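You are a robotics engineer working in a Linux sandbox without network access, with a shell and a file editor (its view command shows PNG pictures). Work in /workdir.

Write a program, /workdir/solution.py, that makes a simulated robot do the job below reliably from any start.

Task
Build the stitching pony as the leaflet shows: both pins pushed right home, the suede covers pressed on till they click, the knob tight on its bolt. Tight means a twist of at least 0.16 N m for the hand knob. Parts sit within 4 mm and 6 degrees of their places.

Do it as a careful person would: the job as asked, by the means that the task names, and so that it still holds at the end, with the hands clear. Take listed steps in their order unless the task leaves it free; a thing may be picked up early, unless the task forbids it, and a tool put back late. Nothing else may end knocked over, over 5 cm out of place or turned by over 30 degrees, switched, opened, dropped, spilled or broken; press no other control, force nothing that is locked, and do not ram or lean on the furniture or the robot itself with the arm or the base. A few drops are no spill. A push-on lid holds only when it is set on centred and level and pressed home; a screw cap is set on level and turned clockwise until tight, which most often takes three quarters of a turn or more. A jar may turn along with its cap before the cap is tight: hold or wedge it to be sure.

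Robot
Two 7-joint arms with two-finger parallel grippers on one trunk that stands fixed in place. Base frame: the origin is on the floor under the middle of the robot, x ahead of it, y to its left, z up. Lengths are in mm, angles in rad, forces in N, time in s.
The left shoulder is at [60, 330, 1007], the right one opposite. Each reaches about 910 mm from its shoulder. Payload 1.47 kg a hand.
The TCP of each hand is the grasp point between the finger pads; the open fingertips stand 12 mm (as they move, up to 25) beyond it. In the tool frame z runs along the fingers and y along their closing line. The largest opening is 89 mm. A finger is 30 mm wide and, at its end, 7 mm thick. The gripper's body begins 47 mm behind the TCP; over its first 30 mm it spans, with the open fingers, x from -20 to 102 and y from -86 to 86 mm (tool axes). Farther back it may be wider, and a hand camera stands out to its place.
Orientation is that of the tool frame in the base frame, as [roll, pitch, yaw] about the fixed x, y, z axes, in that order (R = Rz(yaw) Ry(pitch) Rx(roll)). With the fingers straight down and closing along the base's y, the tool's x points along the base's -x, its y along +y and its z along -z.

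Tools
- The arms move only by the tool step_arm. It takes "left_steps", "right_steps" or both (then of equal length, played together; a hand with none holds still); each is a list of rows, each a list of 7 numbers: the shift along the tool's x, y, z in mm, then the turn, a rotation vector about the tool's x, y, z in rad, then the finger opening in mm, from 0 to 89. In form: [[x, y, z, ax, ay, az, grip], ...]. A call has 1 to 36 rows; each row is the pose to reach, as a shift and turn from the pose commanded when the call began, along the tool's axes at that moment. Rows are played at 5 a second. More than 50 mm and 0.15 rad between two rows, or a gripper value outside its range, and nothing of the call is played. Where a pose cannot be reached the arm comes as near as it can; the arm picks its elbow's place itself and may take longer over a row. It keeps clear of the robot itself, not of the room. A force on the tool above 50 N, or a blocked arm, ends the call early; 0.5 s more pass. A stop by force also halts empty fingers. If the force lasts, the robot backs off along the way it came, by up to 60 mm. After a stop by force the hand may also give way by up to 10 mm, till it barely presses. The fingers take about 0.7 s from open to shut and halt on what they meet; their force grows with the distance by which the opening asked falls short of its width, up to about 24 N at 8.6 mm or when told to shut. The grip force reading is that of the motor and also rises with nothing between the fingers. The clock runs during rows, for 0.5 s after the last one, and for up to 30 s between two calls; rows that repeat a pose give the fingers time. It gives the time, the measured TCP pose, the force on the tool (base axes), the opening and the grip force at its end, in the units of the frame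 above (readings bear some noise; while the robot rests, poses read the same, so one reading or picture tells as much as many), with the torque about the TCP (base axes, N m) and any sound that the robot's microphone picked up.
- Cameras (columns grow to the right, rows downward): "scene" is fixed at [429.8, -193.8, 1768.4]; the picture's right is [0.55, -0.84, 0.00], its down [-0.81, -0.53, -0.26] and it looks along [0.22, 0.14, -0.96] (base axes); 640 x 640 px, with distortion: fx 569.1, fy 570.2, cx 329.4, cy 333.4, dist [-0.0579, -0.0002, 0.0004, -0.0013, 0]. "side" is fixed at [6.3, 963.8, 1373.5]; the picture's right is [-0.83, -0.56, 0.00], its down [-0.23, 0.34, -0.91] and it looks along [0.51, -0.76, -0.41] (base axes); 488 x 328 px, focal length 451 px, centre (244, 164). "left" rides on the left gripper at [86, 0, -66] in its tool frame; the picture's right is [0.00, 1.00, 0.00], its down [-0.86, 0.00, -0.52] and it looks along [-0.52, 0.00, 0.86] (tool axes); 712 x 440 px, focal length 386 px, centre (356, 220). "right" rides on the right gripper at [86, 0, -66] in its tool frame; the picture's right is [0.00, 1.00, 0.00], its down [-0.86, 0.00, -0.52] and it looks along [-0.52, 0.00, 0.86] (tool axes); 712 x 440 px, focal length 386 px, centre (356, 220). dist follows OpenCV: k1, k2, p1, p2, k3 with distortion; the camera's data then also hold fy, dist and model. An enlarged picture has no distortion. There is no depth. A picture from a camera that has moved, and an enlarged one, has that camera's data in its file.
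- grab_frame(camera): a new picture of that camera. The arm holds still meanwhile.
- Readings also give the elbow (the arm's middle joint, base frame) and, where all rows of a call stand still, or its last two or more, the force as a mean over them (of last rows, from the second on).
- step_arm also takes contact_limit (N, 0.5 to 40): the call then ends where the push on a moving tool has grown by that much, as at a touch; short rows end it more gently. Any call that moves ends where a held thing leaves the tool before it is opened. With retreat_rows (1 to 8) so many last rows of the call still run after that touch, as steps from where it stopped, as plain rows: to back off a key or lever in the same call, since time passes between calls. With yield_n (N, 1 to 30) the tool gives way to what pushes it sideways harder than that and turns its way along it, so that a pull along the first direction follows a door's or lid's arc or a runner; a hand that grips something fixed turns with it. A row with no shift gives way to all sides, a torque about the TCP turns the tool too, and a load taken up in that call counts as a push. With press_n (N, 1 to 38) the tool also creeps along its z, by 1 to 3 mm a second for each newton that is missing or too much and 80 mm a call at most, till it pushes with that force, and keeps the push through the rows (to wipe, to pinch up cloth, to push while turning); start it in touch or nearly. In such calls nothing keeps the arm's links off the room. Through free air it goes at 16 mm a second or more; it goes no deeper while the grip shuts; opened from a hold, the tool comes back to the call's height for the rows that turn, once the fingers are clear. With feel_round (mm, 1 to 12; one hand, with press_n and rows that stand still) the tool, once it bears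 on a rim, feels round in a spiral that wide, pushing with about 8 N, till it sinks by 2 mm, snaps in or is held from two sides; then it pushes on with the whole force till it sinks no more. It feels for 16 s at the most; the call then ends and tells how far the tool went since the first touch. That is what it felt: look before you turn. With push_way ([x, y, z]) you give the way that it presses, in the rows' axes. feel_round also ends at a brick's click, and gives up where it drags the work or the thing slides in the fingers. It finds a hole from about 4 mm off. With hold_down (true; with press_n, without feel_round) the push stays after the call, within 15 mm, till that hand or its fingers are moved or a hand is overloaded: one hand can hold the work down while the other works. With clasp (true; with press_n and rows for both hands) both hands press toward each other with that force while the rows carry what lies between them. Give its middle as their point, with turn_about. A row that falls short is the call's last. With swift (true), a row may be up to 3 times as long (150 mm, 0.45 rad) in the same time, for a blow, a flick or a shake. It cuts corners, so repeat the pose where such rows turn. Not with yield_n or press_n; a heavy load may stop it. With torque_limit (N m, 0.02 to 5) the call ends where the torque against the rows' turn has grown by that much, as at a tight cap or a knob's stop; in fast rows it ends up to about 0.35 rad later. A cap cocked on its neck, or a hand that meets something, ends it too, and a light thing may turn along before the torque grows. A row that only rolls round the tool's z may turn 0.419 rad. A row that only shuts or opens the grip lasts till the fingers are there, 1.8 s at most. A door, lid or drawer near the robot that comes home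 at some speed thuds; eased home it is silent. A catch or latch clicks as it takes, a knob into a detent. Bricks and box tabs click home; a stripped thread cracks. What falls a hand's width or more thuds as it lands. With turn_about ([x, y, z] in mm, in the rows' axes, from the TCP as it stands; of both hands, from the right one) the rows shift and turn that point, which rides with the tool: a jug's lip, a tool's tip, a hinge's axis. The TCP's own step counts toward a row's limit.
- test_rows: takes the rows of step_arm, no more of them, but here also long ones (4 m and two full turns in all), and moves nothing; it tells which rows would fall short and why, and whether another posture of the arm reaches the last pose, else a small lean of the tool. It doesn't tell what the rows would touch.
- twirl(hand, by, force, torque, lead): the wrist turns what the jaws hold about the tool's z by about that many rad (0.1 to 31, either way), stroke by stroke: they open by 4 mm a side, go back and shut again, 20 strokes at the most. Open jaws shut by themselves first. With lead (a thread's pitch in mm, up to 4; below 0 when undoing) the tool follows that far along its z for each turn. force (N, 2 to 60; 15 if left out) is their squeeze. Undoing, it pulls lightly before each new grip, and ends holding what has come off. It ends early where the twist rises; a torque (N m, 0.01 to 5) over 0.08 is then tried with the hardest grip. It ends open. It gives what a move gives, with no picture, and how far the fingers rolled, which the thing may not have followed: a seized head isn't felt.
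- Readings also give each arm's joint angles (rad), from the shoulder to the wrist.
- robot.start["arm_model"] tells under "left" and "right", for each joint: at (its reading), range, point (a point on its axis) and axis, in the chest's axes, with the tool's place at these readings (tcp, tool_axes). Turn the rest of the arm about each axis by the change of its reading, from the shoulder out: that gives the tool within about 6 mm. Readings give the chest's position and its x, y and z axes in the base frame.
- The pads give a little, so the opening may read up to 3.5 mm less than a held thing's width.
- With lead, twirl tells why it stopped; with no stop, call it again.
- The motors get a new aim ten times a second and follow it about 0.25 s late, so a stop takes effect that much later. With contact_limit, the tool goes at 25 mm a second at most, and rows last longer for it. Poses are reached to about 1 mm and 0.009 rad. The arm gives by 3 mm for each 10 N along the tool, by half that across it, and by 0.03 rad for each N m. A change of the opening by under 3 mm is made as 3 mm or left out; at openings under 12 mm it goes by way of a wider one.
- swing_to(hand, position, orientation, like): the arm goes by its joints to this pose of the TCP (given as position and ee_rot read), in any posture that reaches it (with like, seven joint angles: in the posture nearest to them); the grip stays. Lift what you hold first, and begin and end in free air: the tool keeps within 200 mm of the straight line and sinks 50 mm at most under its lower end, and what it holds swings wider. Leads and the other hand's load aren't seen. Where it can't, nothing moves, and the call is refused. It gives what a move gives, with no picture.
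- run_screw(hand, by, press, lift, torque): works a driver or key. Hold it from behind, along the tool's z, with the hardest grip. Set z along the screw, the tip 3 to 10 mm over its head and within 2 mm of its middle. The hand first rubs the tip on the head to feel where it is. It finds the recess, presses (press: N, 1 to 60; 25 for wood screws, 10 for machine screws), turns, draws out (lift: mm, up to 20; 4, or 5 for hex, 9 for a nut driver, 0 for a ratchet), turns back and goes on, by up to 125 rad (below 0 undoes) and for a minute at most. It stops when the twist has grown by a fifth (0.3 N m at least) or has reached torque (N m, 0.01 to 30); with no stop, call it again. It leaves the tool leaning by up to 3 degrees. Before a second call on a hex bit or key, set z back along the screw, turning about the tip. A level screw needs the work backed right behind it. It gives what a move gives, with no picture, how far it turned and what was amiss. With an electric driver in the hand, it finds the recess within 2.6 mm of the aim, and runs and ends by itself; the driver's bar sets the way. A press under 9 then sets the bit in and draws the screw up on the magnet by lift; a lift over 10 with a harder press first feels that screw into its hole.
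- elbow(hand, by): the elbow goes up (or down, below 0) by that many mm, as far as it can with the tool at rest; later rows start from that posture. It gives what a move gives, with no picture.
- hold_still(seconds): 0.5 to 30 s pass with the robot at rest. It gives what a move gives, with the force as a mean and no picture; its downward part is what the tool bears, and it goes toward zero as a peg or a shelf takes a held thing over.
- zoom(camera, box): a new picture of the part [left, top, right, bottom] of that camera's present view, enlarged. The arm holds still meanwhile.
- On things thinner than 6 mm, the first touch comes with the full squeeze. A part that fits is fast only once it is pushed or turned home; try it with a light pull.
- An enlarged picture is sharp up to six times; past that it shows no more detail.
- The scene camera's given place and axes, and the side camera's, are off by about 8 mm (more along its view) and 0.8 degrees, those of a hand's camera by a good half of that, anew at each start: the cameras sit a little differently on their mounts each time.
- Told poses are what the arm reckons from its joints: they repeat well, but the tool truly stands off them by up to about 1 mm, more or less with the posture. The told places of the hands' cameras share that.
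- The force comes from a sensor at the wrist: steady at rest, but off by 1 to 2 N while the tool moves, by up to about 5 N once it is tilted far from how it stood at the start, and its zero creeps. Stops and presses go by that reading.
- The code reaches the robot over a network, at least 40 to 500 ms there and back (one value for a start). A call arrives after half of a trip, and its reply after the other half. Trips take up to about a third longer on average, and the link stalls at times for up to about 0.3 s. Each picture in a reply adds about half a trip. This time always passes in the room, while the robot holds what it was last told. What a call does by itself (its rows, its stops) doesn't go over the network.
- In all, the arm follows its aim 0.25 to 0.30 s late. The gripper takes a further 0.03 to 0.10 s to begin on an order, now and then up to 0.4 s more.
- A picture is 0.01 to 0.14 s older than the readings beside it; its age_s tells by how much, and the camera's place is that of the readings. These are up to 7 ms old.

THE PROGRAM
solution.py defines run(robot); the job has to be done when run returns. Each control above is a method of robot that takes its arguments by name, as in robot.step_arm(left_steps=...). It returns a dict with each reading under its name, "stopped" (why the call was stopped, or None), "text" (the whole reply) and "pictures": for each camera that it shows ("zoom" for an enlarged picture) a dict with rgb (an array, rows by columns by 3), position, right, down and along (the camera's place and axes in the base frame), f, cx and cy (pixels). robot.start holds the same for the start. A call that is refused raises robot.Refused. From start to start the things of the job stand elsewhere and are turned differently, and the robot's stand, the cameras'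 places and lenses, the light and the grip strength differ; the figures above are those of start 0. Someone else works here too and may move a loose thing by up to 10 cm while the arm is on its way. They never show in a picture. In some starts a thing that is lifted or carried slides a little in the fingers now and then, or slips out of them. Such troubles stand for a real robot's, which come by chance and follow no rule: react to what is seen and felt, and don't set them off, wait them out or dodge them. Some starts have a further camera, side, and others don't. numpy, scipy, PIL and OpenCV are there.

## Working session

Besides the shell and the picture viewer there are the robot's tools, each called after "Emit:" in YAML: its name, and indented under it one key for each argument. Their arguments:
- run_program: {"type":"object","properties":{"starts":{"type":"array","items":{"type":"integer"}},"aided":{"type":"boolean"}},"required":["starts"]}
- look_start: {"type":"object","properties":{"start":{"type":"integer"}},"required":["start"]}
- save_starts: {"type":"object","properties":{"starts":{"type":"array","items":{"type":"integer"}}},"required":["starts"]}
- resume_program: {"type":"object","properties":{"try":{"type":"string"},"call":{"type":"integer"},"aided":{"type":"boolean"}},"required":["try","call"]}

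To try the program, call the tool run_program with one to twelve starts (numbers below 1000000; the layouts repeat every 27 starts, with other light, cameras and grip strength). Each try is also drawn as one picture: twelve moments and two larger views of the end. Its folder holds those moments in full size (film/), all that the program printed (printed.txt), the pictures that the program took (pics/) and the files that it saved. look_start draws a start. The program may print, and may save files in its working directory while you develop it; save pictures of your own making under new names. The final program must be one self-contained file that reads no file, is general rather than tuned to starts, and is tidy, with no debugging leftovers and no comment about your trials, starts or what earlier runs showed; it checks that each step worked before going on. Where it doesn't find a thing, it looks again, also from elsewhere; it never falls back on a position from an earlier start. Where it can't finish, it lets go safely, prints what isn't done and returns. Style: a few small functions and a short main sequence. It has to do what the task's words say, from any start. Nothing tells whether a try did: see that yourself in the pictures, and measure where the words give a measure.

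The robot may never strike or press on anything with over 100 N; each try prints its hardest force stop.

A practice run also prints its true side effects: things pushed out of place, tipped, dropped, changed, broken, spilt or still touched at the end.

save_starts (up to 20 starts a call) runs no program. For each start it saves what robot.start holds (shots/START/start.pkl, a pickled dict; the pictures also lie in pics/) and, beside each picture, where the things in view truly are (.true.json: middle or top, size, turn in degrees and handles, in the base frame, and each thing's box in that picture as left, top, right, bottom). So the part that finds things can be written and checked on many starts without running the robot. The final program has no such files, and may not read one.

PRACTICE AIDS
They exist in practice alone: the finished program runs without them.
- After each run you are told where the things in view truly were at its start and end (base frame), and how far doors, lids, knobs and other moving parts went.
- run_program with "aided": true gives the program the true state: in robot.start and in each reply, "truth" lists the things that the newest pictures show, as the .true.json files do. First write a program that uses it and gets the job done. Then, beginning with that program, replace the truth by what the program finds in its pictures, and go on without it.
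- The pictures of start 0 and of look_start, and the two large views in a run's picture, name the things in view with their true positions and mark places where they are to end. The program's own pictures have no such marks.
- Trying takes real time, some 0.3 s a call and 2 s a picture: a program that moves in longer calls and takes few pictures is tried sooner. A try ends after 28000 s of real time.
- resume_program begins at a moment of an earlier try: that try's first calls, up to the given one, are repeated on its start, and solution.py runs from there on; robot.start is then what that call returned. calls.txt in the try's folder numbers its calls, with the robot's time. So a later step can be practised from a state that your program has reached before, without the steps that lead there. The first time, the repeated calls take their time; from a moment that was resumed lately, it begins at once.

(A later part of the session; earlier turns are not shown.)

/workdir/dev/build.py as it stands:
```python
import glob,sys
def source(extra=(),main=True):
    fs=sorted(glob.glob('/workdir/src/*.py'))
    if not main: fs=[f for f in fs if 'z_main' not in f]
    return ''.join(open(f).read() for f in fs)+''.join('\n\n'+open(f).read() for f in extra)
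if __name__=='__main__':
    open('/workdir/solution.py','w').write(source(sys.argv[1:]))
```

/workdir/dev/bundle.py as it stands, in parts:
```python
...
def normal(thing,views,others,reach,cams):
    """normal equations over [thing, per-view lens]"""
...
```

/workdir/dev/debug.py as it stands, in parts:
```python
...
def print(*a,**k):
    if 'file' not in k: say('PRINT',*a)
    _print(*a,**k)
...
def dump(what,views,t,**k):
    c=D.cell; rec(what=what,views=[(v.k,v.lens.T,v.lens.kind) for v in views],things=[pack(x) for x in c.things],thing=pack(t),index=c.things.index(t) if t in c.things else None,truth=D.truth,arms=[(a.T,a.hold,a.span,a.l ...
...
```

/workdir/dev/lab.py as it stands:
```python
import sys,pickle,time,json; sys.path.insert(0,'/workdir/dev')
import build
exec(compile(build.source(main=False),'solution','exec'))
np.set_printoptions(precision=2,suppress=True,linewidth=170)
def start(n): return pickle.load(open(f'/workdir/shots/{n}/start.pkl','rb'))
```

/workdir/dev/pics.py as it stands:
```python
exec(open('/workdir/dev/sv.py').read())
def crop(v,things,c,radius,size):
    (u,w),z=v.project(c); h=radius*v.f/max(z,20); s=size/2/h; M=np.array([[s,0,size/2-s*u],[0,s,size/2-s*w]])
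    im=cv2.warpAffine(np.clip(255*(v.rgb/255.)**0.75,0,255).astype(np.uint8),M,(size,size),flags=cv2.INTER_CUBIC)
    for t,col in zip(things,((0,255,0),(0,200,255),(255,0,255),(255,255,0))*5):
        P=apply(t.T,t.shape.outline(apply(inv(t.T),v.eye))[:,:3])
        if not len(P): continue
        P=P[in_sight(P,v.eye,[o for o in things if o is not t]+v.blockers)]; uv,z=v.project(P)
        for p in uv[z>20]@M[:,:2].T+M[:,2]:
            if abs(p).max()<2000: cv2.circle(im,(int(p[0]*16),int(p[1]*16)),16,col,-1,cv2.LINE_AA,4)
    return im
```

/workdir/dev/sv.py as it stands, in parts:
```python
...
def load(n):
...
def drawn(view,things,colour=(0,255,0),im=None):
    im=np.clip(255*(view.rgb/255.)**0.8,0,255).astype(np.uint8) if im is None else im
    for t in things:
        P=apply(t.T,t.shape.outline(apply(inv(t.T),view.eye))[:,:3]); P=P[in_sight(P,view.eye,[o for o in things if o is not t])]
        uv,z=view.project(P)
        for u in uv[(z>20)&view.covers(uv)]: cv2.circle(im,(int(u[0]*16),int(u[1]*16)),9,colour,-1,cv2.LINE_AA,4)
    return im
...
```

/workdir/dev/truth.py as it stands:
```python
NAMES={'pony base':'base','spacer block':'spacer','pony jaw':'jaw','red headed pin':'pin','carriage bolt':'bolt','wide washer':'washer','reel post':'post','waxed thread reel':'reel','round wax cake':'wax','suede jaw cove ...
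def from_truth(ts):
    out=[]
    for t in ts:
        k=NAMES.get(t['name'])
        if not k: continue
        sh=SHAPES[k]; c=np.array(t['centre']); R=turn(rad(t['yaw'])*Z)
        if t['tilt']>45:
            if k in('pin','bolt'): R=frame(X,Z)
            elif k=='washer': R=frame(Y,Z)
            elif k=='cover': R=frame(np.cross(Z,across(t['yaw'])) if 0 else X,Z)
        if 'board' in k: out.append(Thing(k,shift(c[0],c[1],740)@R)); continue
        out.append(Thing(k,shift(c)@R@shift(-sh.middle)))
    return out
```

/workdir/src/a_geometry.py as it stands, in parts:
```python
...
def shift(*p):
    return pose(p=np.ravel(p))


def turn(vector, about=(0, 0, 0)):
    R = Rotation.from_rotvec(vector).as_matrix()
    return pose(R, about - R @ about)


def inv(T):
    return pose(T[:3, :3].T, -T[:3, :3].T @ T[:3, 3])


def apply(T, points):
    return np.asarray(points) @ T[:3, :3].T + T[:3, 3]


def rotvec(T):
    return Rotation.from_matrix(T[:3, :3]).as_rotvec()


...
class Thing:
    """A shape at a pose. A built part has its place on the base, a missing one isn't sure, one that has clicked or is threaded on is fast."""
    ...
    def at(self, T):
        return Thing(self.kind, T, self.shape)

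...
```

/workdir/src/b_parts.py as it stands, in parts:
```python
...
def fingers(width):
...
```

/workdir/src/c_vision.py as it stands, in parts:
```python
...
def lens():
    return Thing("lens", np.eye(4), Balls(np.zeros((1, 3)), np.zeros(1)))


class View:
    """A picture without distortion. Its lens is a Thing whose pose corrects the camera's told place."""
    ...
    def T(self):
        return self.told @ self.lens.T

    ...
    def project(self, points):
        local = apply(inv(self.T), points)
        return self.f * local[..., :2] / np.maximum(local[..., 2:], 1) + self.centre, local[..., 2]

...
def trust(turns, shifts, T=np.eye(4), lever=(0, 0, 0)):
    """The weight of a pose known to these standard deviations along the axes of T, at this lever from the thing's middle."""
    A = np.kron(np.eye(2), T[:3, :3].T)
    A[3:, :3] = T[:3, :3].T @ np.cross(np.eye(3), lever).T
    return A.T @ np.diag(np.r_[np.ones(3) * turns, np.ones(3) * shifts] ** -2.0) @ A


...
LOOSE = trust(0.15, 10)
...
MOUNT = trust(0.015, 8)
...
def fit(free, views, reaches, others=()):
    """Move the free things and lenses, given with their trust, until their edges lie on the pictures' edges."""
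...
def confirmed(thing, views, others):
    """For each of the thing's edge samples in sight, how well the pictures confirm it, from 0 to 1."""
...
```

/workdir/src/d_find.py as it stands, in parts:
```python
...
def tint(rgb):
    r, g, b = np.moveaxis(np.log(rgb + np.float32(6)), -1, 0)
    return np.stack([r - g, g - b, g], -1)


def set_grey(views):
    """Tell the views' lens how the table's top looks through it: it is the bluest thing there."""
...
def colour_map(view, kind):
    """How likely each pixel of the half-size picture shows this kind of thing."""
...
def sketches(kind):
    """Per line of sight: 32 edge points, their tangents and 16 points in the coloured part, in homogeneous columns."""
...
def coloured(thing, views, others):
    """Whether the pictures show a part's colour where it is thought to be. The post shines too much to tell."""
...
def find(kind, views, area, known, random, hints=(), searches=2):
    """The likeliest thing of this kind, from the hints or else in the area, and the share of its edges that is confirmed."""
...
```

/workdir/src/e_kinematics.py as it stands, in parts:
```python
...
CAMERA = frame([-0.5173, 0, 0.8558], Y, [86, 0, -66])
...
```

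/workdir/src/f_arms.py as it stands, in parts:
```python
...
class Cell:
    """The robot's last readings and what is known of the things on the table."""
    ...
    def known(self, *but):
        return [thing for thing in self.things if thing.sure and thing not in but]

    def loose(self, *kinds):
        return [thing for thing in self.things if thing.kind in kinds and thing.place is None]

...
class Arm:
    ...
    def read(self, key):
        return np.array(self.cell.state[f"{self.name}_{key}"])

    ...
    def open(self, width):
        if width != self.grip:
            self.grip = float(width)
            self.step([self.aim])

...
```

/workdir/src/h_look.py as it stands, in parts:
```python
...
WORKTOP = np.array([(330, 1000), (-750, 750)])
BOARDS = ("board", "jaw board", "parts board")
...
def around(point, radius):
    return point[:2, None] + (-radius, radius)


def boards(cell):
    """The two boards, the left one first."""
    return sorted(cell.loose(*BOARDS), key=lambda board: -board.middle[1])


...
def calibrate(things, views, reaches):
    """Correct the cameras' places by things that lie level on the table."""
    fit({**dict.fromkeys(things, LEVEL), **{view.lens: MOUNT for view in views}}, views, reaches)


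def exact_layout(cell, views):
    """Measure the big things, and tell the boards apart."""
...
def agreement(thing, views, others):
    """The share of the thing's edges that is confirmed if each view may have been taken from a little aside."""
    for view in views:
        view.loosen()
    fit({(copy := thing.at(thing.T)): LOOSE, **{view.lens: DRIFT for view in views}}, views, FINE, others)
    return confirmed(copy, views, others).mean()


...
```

```bash
cd /workdir && cat dev/sv.py | head -20; grep -n "CAMERA" src/*.py | head -3; cat > dev/clean.py <<'EOF'
# rebuild views and the survey from the pictures of a clean run
exec(open('/workdir/dev/pics.py').read())
import json
class Clean:
    def __init__(s,run):
        s.files={int(f.split('/')[-1].split('_')[0]):f for f in glob.glob(f'/workdir/runs/{run}/pics/*.png') if '/000_' not in f}
        s.lens={k:lens() for k in ('zoom','left','right')}
    def view(s,n):
        f=s.files[n]; cam=f.split('_')[-1][:-4]; p=json.load(open(f[:-4]+'.json')); p['rgb']=cv2.imread(f)[...,::-1]
        v=View(p,s.lens[cam]); v.rgb,v.cam=p['rgb'],cam
        if cam!='zoom': v.blockers=[Thing('fingers',v.told@inv(CAMERA),fingers(89))]
        return v
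    def survey(s):
        views=[s.view(n) for n in sorted(s.files)[:16]]; rnd=np.random.default_rng(0); set_grey(views[:1]); found=[]
        for kind in ("board","board","base","leaflet"): found.append(find(kind,views[:1],WORKTOP+[[200*(kind=="leaflet")],[0]],found,rnd,searches=1)[0])
        c=Cell.__new__(Cell); c.things,c.base,c.random=found,found[2],rnd
        exact_layout(c,views); s.cell=c; return c
EOF
cat > /tmp/w1.py <<'EOF'
exec(open('/workdir/dev/clean.py').read())
R=Clean('050_start22'); c=R.survey()
for t in c.things: print(t.kind,t.middle)
pickle.dump(([(t.kind,t.T) for t in c.things],{k:(l.T,l.grey) for k,l in R.lens.items()}),open('/tmp/s22.pkl','wb'))
views=[R.view(2264),R.view(2267)]
w=Thing('washer',shift(542,-149,752)); known=c.loose(*BOARDS)
print('coloured',coloured(w,views,known))
for v in views:
    pts=apply(w.T,sketches('washer')[0,:3,64:].T); u,vv=(v.project(pts)[0]/2).astype(int).T
    print(colour_map(v,'washer')[vv,u], np.median(tint(v.levels[1])[vv,u]-v.lens.grey,axis=0))
fit({w:LOOSE},views,(3.5,2,1.2),known); print(w.middle,confirmed(w,views,known).mean(),agreement(w,views,known))
views=[R.view(2264),R.view(2267)]
t,s=find('washer',views,around(w.middle,60),known,c.random,[w.at(w.T)],1); print(t.middle,t.T[2],s)
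cv2.imwrite('/tmp/m.jpg',np.hstack([crop(v,[x],w.middle,35,400) for x in (w,t) for v in views])[...,::-1])
EOF
export OMP_NUM_THREADS=1 OPENBLAS_NUM_THREADS=1; time python3 /tmp/w1.py
```

```text
exec(open('/workdir/dev/lab.py').read()); exec(open('/workdir/dev/truth.py').read())
import glob,types
SURVEYS={int(f.split('start')[1].split('/')[0]):f for f in sorted(glob.glob('/workdir/runs/*/survey.pkl'))}
def load(n):
    d=pickle.load(open(SURVEYS[n],'rb')); cell=Cell(types.SimpleNamespace(start=dict(d['start'],pictures=start(n)['pictures']))); views=[]
    for x in d['data']:
        if x['tag']=='full': continue
        cell.state.update(x['state']); cell.left.T,cell.right.T=cell.left.reading(),cell.right.reading()
        if x['cam']=='scene': v=View(x['pic'],cell.scene.lens,cell.left.body()+cell.right.body())
        else:
            arm=getattr(cell,x['cam']); v=View(x['pic'],arm.lens,arm.body()[2:]+arm.other.body())
        v.cam,v.tag,v.rgb=x['cam'],x['tag'],x['pic']['rgb']; views.append(v)
    return cell,views,d['truth']
def drawn(view,things,colour=(0,255,0),im=None):
    im=np.clip(255*(view.rgb/255.)**0.8,0,255).astype(np.uint8) if im is None else im
    for t in things:
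        P=apply(t.T,t.shape.outline(apply(inv(t.T),view.eye))[:,:3]); P=P[in_sight(P,view.eye,[o for o in things if o is not t])]
        uv,z=view.project(P)
        for u in uv[(z>20)&view.covers(uv)]: cv2.circle(im,(int(u[0]*16),int(u[1]*16)),9,colour,-1,cv2.LINE_AA,4)
    return im
src/e_kinematics.py:7:CAMERA = frame([-0.5173, 0, 0.8558], Y, [86, 0, -66])
src/f_arms.py:294:        rolls = spins(12) @ turn(-0.15 * X) @ inv(CAMERA)
base [702.66  62.91 769.25]
parts board [ 609.19 -220.26  754.11]
jaw board [635.8  340.73 758.61]
leaflet [1072.65  -53.93  875.29]
coloured False
[ 18  30   0   0  13   0   0  82  25  32   0   4   0  15 137  22] [ 0.28  0.74 -0.05]
[  0   9  14 124  18   7   0   0   0   0 206   7 171  10   0  12] [ 0.29  0.76 -0.02]
[ 542.72 -148.9   753.54] 0.2562784337791016 0.2670095394855263
[ 540.25 -143.36  758.08] [  0.45  -0.22   0.86 758.08] 0.4468103563969035
real	0m9.844s
user	0m9.510s
sys	0m0.224s
```

View /tmp/m.jpg

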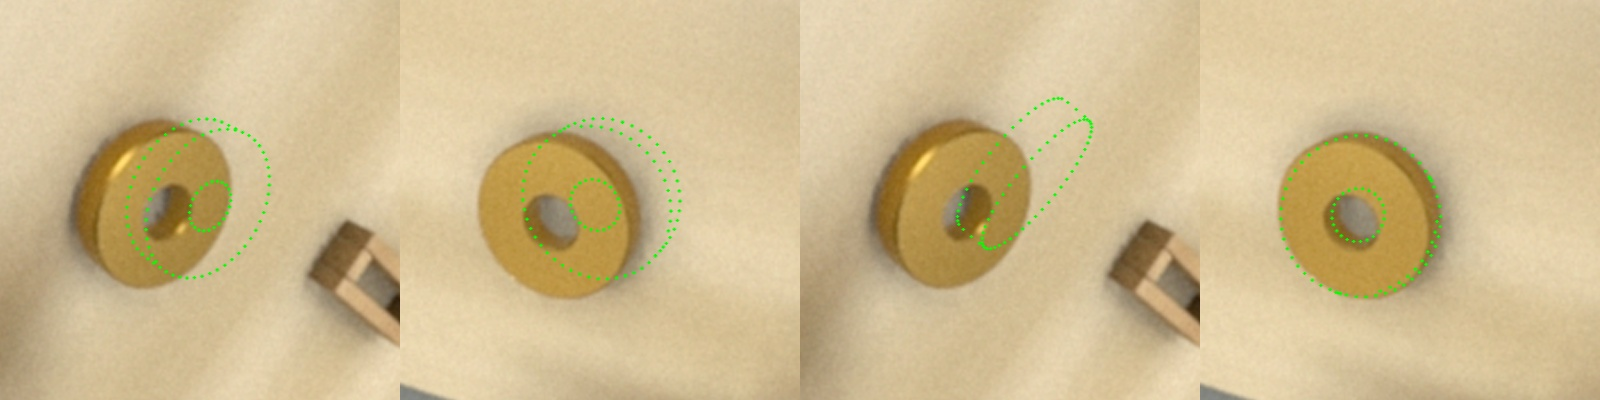

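Emit:
save_starts:
  starts: [20,21,22,23,24,25,26]

```text
shots/20: start.pkl, pics/000_scene.true.json, pics/000_right.true.json, pics/000_left.true.json, pics/000_side.true.json
shots/21: start.pkl, pics/000_scene.true.json, pics/000_right.true.json, pics/000_left.true.json, pics/000_side.true.json
shots/22: start.pkl, pics/000_scene.true.json, pics/000_right.true.json, pics/000_left.true.json, pics/000_side.true.json
shots/23: start.pkl, pics/000_scene.true.json, pics/000_right.true.json, pics/000_left.true.json, pics/000_side.true.json
shots/24: start.pkl, pics/000_scene.true.json, pics/000_right.true.json, pics/000_left.true.json, pics/000_side.true.json
shots/25: start.pkl, pics/000_scene.true.json, pics/000_right.true.json, pics/000_left.true.json, pics/000_side.true.json
shots/26: start.pkl, pics/000_scene.true.json, pics/000_right.true.json, pics/000_left.true.json, pics/000_side.true.json
```

```bash
cd /workdir && cat dev/bundle.py | head -50; cat dev/truth.py; cat dev/lab.py
```

```text
import sys
exec(open('/workdir/dev/rec.py').read())
np.set_printoptions(precision=2,suppress=True,linewidth=200)
def normal(thing,views,others,reach,cams):
    """normal equations over [thing, per-view lens]"""
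    n=6+6*len(views); H=np.zeros((n,n)); g=np.zeros(n)
    for k,view in enumerate(views):
        if found:=match_edges(view,thing,reach,others):
            points,across,offsets,sure,size=found; R=view.told[:3,:3]
            J=np.zeros((len(points),n)); J[:,:6]=np.c_[np.cross(points-thing.middle,across),across]
            J[:,6+6*k:12+6*k]=-np.c_[np.cross(points-view.eye,across)@R,across@R]
            w=0.1*sure/(0.2**2+size**2)/(1+(offsets/(0.4*reach))**2)**2
            H+=J.T*w@J; g+=J.T*w@offsets
    return H,g
def bundle(run,upto=10**9):
    R=Run(run); L={'left':R.ck['arms'][0][0],'right':R.ck['arms'][1][0],'scene':R.ck['scene'][0]}; L0=dict(L); names=list(L)
    ev=[r for r in R.recs if r['what'] in('find','recheck') and 1<len(r['views'])<=3 and r['n']>R.ck['n'] and r['n']<upto and (r['what']=='find' and r['share']>0.7 or r['what']=='recheck' and r['thing'][0]=='base')]
    seen=set(); evs=[]
    for r in ev:
        key=tuple(np.round(R.pics[v[0]]['pic']['position'][j]/10) for v in r['views'] for j in range(3))
        if key not in seen: seen.add(key); evs.append(r)
    data=[]
    for r in evs:
        cell,views,t=R.event(r)
        if t.kind=='base': t=cell.base
        c,o=cell.looks_of(t); o=[x.at(x.T) for x in o if not(x.kind==t.kind and norm(x.middle-t.middle)<25)]
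        for v in views: v.lens=Thing('own lens',L[v.cam],v.lens.shape); v.levels=v.levels[:2]+[None,None]; v.rgb=None
        data.append((c,views,o,LEVEL if t.kind=='base' else LOOSE))
    for it in range(4):
        H=block_diag(*[MOUNT]*3); g=np.zeros(18)
        for c,views,o,w in data:
            for v in views: v.lens.T=L[v.cam]
            D=trust(0.001,0.6)
            fit({c:w,**{v.lens:D for v in views}},views,(3,2,1.2),o)
            h,b=normal(c,views,o,1.2,None); n=len(b)
            # variables: thing, per-view lens (local), global lenses
            A=np.zeros((n+18,n+18)); r_=np.zeros(n+18); A[:n,:n]=h; r_[:n]=b; A[:6,:6]+=w
            for k,v in enumerate(views):
                s=slice(6+6*k,12+6*k); j=names.index(v.cam); G=slice(n+6*j,n+6*j+6)
                d=moved(v.lens,v.lens.at(L[v.cam])); Dk=D*(100 if v.cam=='scene' else 1)
                A[s,s]+=Dk; A[G,G]+=Dk; A[s,G]-=Dk; A[G,s]-=Dk; r_[s]-=D@d; r_[G]+=D@d
            K=np.linalg.solve(A[:n,:n],A[:n,n:]); H+=A[n:,n:]-A[n:,:n]@K; g+=r_[n:]-K.T@r_[:n]
        st=np.linalg.solve(H,g)
        for j,k in enumerate(names): L[k]=shift(st[6*j+3:6*j+6])@turn(st[6*j:6*j+3],L[k][:3,3])@L[k]
    out=[]
    for k,a in zip(names,R.cell.arms):
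        p=inv(a.mount)[:3,3]; e=a.mount[:3,:3]@(apply(L0[k],p)-apply(L[k],p))
        out.append(f"{k} tcp err {e} rot {np.degrees(rotvec(L0[k]@inv(L[k])))}")
    print(run,len(data),' | '.join(out),flush=True)
    return L
NAMES={'pony base':'base','spacer block':'spacer','pony jaw':'jaw','red headed pin':'pin','carriage bolt':'bolt','wide washer':'washer','reel post':'post','waxed thread reel':'reel','round wax cake':'wax','suede jaw cover':'cover','hand knob':'knob','pony jaw board':'jaw board','jaw board':'jaw board','pony parts board':'parts board'}
def from_truth(ts):
    out=[]
    for t in ts:
        k=NAMES.get(t['name'])
        if not k: continue
        sh=SHAPES[k]; c=np.array(t['centre']); R=turn(rad(t['yaw'])*Z)
        if t['tilt']>45:
            if k in('pin','bolt'): R=frame(X,Z)
            elif k=='washer': R=frame(Y,Z)
            elif k=='cover': R=frame(np.cross(Z,across(t['yaw'])) if 0 else X,Z)
        if 'board' in k: out.append(Thing(k,shift(c[0],c[1],740)@R)); continue
        out.append(Thing(k,shift(c)@R@shift(-sh.middle)))
    return out
import sys,pickle,time,json; sys.path.insert(0,'/workdir/dev')
import build
exec(compile(build.source(main=False),'solution','exec'))
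np.set_printoptions(precision=2,suppress=True,linewidth=170)
def start(n): return pickle.load(open(f'/workdir/shots/{n}/start.pkl','rb'))
```

```bash
cd /workdir && python3 - <<'EOF'
import json
d=json.load(open('shots/22/pics/000_scene.true.json'))
for t in (d if isinstance(d,list) else d['things']): print(t['name'],t.get('centre'),t.get('yaw'),t.get('tilt'))
EOF
cat > /tmp/w2.py <<'EOF'
exec(open('/workdir/dev/clean.py').read())
R=Clean('050_start22'); c=R.survey()
def show():
    for t in c.things[:3]: print(t.kind,t.middle,np.degrees(rotvec(t.T)))
    for k,l in R.lens.items(): print(k,l.T[:3,3],np.degrees(rotvec(l.T)))
show()
ks=sorted(R.files); print(ks[:26]); views=[R.view(n) for n in ks[:16]]; close=[R.view(n) for n in ks[16:22]]
calibrate((c.base,*boards(c)),views+close,(3,2,1.2,1.2)); show()
for v in views+close: print(v.cam,[round(confirmed(t,[v],c.known()).mean(),2) for t in c.things[:3]])
ims=[cv2.resize(drawn(v,c.things[:3]),(712,440)) for v in (views+close)[4:22]]
cv2.imwrite('/tmp/m.jpg',np.vstack([np.hstack(ims[k:k+3]) for k in (6,9,12)])[...,::-1])
EOF
export OMP_NUM_THREADS=1 OPENBLAS_NUM_THREADS=1; time python3 /tmp/w2.py
```

```text
pony base [702.0, 63.0, 769.0] 49.0 0
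spacer block [801.0, -106.0, 768.0] 91.0 0
pony jaw [578.0, 439.0, 766.0] -123.0 85
red headed pin [600.0, 462.0, 753.0] 142.0 89
pony jaw [472.0, 346.0, 753.0] -44.0 87
red headed pin [511.0, -255.0, 765.0] 173.0 90
carriage bolt [505.0, 302.0, 753.0] -101.0 100
wide washer [601.0, -144.0, 763.0] 175.0 90
reel post [588.0, -298.0, 784.0] 85.0 0
waxed thread reel [651.0, -308.0, 772.0] -49.0 0
round wax cake [674.0, -238.0, 762.0] 114.0 0
suede jaw cover [720.0, 255.0, 761.0] -90.0 0
suede jaw cover [574.0, 224.0, 756.0] -103.0 90
hand knob [609.0, -238.0, 762.0] -147.0 0
jaw board [635.0, 340.0, 758.0] -90.0 0
pony parts board [610.0, -220.0, 754.0] -95.0 0
base [702.66  62.91 769.25] [ 0.03 -0.03 48.84]
parts board [ 609.19 -220.26  754.11] [  0.02  -0.   -95.04]
jaw board [635.8  340.73 758.61] [  0.    -0.01 -90.09]
zoom [-4.41 -4.74  4.48] [ 0.3  -0.9  -0.51]
left [0.02 1.69 4.82] [ 0.16 -0.52 -0.26]
right [-2.98  6.02 -5.21] [ 1.01  1.4  -0.59]
[5, 6, 7, 8, 11, 13, 15, 18, 20, 23, 28, 30, 32, 35, 38, 40, 44, 47, 51, 57, 61, 65, 67, 70, 75, 81]
base [702.75  63.05 769.72] [ 0.03 -0.02 48.83]
parts board [ 609.56 -220.37  754.65] [  0.03  -0.   -95.01]
jaw board [635.87 340.68 758.73] [  0.    -0.01 -90.06]
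zoom [-5.14 -5.68  4.13] [ 0.25 -0.85 -0.56]
left [0.08 1.11 5.06] [ 0.08 -0.52 -0.28]
right [-3.37  7.26 -5.5 ] [ 1.16  1.47 -0.6 ]
zoom [np.float64(0.87), np.float64(0.86), np.float64(0.77)]
zoom [np.float64(0.89), np.float64(0.0), np.float64(0.78)]
zoom [np.float64(0.87), np.float64(0.87), np.float64(0.0)]
zoom [np.float64(0.89), np.float64(0.88), np.float64(0.79)]
left [np.float64(0.89), np.float64(0.81), np.float64(0.7)]
left [np.float64(0.9), np.float64(0.86), np.float64(0.71)]
left [np.float64(0.94), np.float64(0.75), np.float64(0.75)]
left [np.float64(0.95), np.float64(0.0), np.float64(0.77)]
left [np.float64(0.89), np.float64(0.85), np.float64(0.79)]
left [np.float64(0.91), np.float64(0.74), np.float64(0.77)]
right [np.float64(0.81), np.float64(0.38), np.float64(0.11)]
right [np.float64(0.72), np.float64(0.54), np.float64(0.45)]
right [np.float64(0.37), np.float64(0.49), np.float64(0.67)]
right [np.float64(0.18), np.float64(0.4), np.float64(0.0)]
right [np.float64(0.34), np.float64(0.58), np.float64(0.51)]
right [np.float64(0.37), np.float64(0.57), np.float64(0.44)]
right [np.float64(0.28), np.float64(0.0), np.float64(0.0)]
right [np.float64(0.39), np.float64(0.0), np.float64(0.35)]
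right [np.float64(0.29), np.float64(0.59), np.float64(0.0)]
left [np.float64(0.94), np.float64(0.0), np.float64(0.67)]
left [np.float64(0.92), np.float64(0.7), np.float64(0.0)]
left [np.float64(0.89), np.float64(0.0), np.float64(0.62)]
real	0m10.244s
user	0m9.939s
sys	0m0.248s
```

View /tmp/m.jpg

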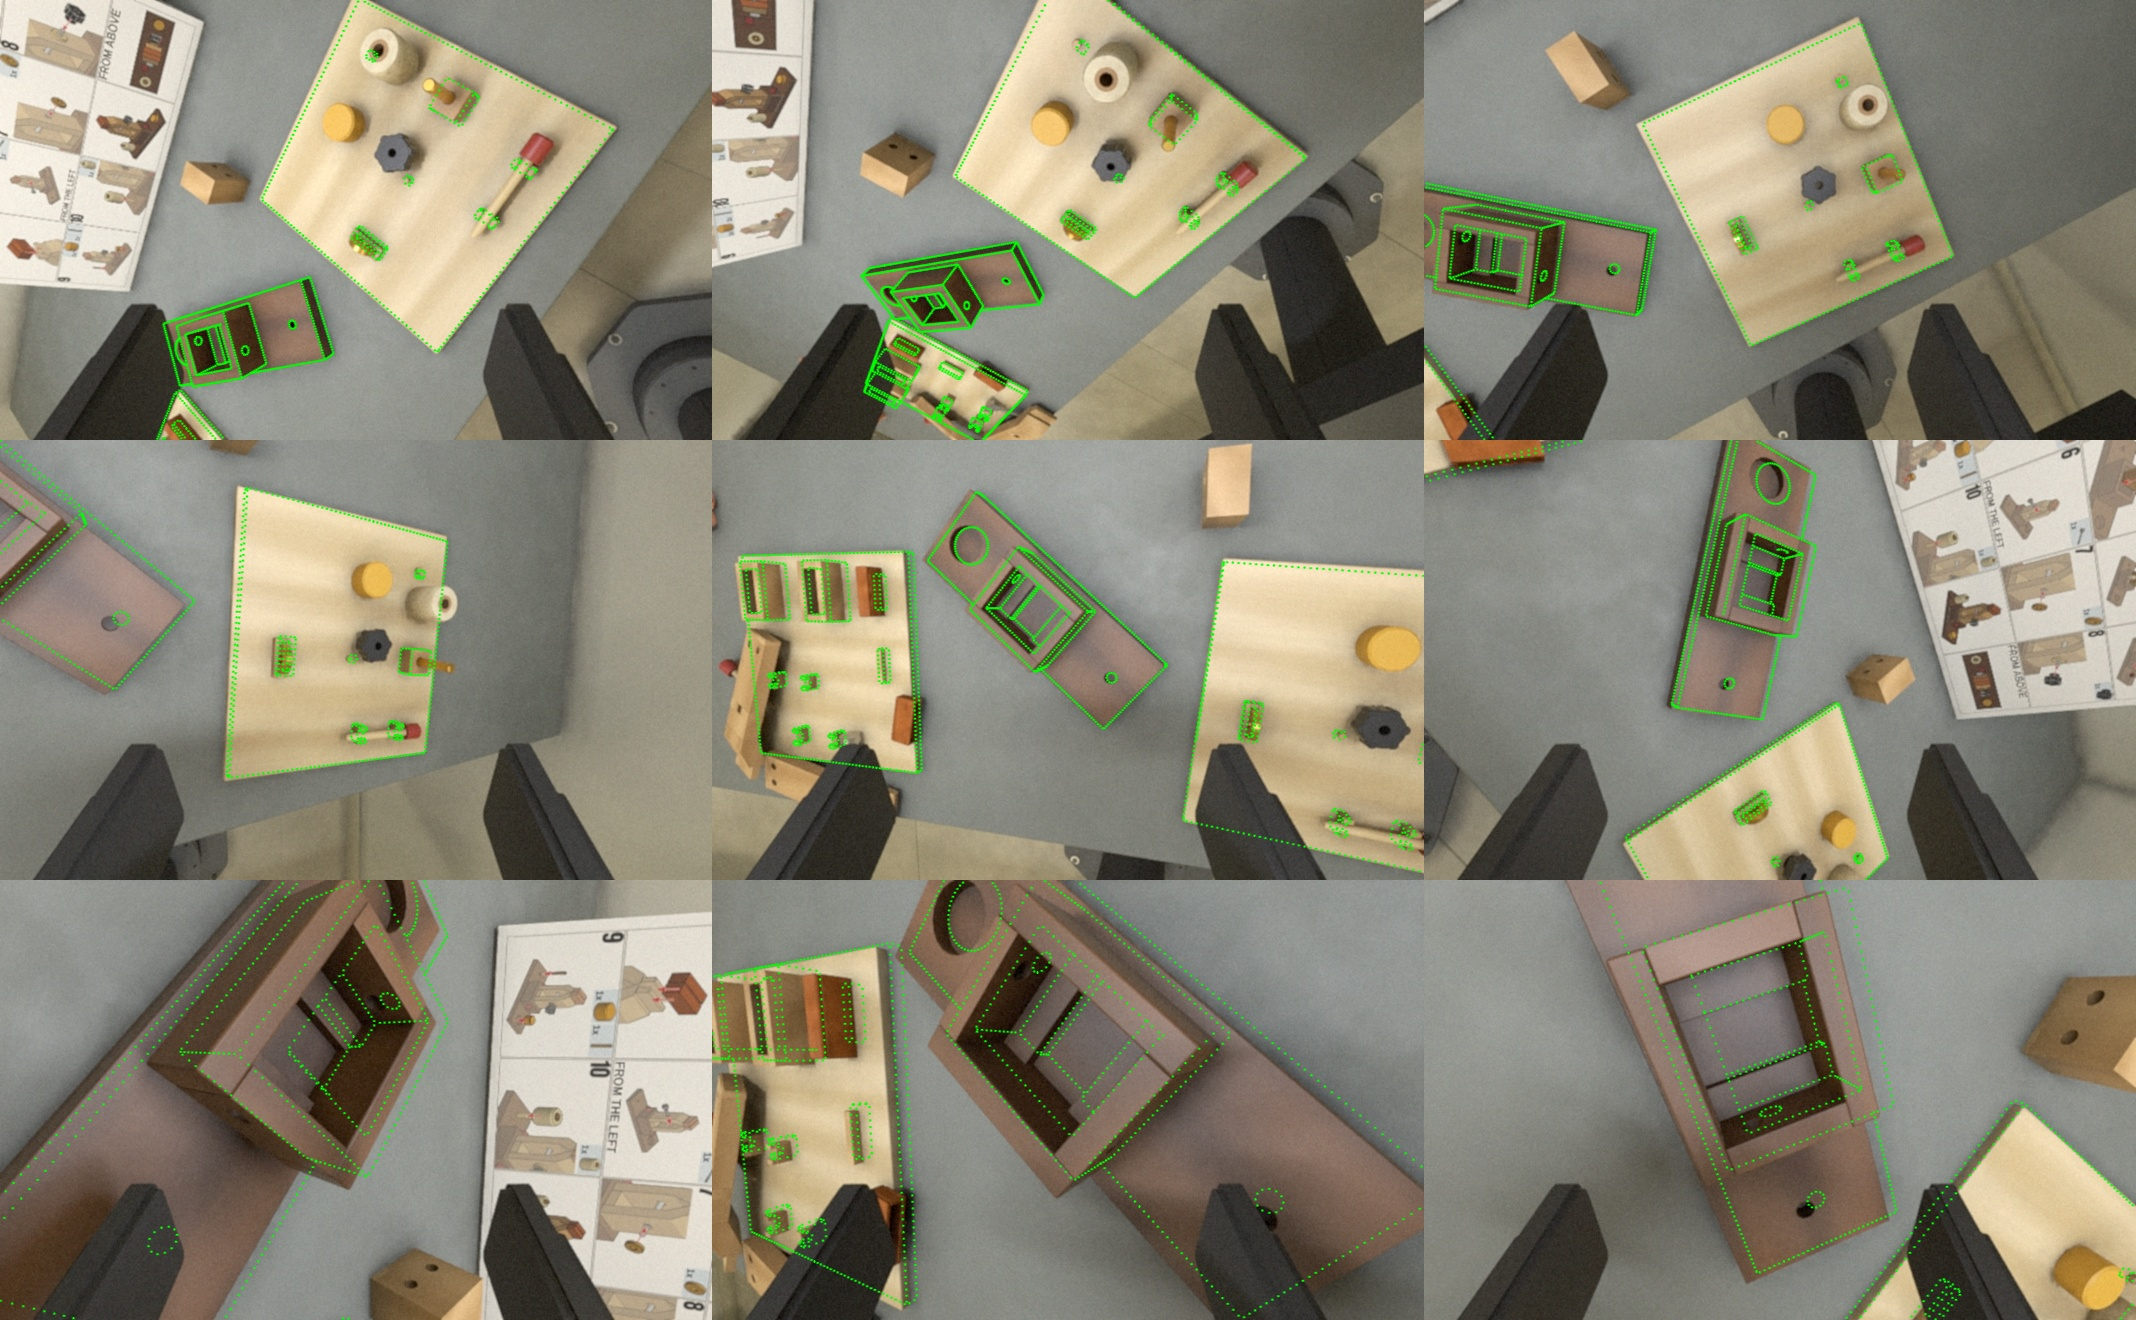

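```bash
cd /workdir && cat > /tmp/w3.py <<'EOF'
exec(open('/workdir/dev/clean.py').read())
R=Clean('050_start22'); c=R.survey()
ks=sorted(R.files); views=[R.view(n) for n in ks[:22]]; things=c.things[:3]
V=[v for v in views if v.cam=='right']; L=R.lens['right']
def score(V): return np.concatenate([confirmed(t,V,things) for t in things]).mean()
rnd=np.random.default_rng(0)
FIX=trust(1e-4,0.05)
for k in range(10):
    L.T=shift(rnd.normal(0,4,3)*(k>0))@turn(rnd.normal(0,0.008,3)*(k>0)); t0=time.time()
    fit({**dict.fromkeys(things,FIX),L:MOUNT},V,(18,12,8,5,3,2))
    print(L.T[:3,3],np.degrees(rotvec(L.T)),round(score(V),2),round(time.time()-t0,1))
EOF
export OMP_NUM_THREADS=1 OPENBLAS_NUM_THREADS=1; time python3 /tmp/w3.py
```

```text
[ 7.42 -1.04  1.88] [-0.02  0.4  -0.04] 0.76 0.9
[ 7.34 -1.02  1.89] [-0.02  0.4  -0.05] 0.76 1.0
[ -3.37   2.02 -11.06] [ 0.32  0.77 -0.23] 0.34 1.0
[ 7.26 -1.01  1.91] [-0.02  0.41 -0.05] 0.77 1.0
[ 7.17 -0.99  1.92] [-0.02  0.42 -0.05] 0.77 0.9
[ 7.07 -0.96  1.93] [-0.02  0.44 -0.06] 0.77 0.9
[ 7.01 -0.96  1.93] [-0.02  0.44 -0.06] 0.78 0.8
[ 6.91 -0.94  1.92] [-0.02  0.45 -0.06] 0.78 0.8
[ 6.84 -0.92  1.9 ] [-0.02  0.46 -0.07] 0.78 0.8
[-3.79  8.13 -5.64] [ 1.23  1.46 -0.55] 0.44 0.9
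real	0m17.245s
user	0m17.085s
sys	0m0.200s
```

```bash
cd /workdir && ls -d runs/04[0-4]* runs/049* runs/050* | wc -l; ls runs | awk -F_ '{print $1}' | uniq -c | tr '\n' ' '; df -h /workdir | tail -1; for r in runs/04[1-4]* runs/049* runs/050*; do echo -n "$(basename $r):$(ls $r/pics 2>/dev/null | grep -c png) "; done
```

```text
61
      1 002       1 004       1 005       1 006       1 007       1 008       1 009       1 010       1 011       1 012       1 013       1 014       1 015       1 016       1 017       1 018       1 019       1 020       1 021       1 022       1 023       4 024       4 025      12 026       1 027       1 028       2 029       2 030       4 031       1 032       1 033       1 034       1 035       8 036       8 037       9 038       2 039      10 040      10 041      10 042      10 043      10 044       2 045       1 046       1 047       1 048       1 049      10 050 /dev/vda        252G   18G   64G  22% /
041_start116:236 041_start144:208 041_start172:276 041_start200:271 041_start228:257 041_start256:238 041_start29:243 041_start34:429 041_start57:354 041_start86:316 042_start112:455 042_start141:79 042_start176:233 042_start204:243 042_start232:311 042_start260:422 042_start288:237 042_start316:259 042_start54:296 042_start82:237 043_start328:319 043_start357:317 043_start393:245 043_start421:279 043_start449:330 043_start461:297 043_start491:291 043_start522:291 043_start551:255 043_start580:335 044_start594:292 044_start622:261 044_start651:275 044_start683:278 044_start712:287 044_start741:261 044_start770:349 044_start801:264 044_start829:261 044_start841:292 049_start115:221 050_start20:287 050_start21:262 050_start22:859 050_start23:396 050_start24:307 050_start25:305 050_start26:242 050_start30:283 050_start31:306 050_start32:282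 
```

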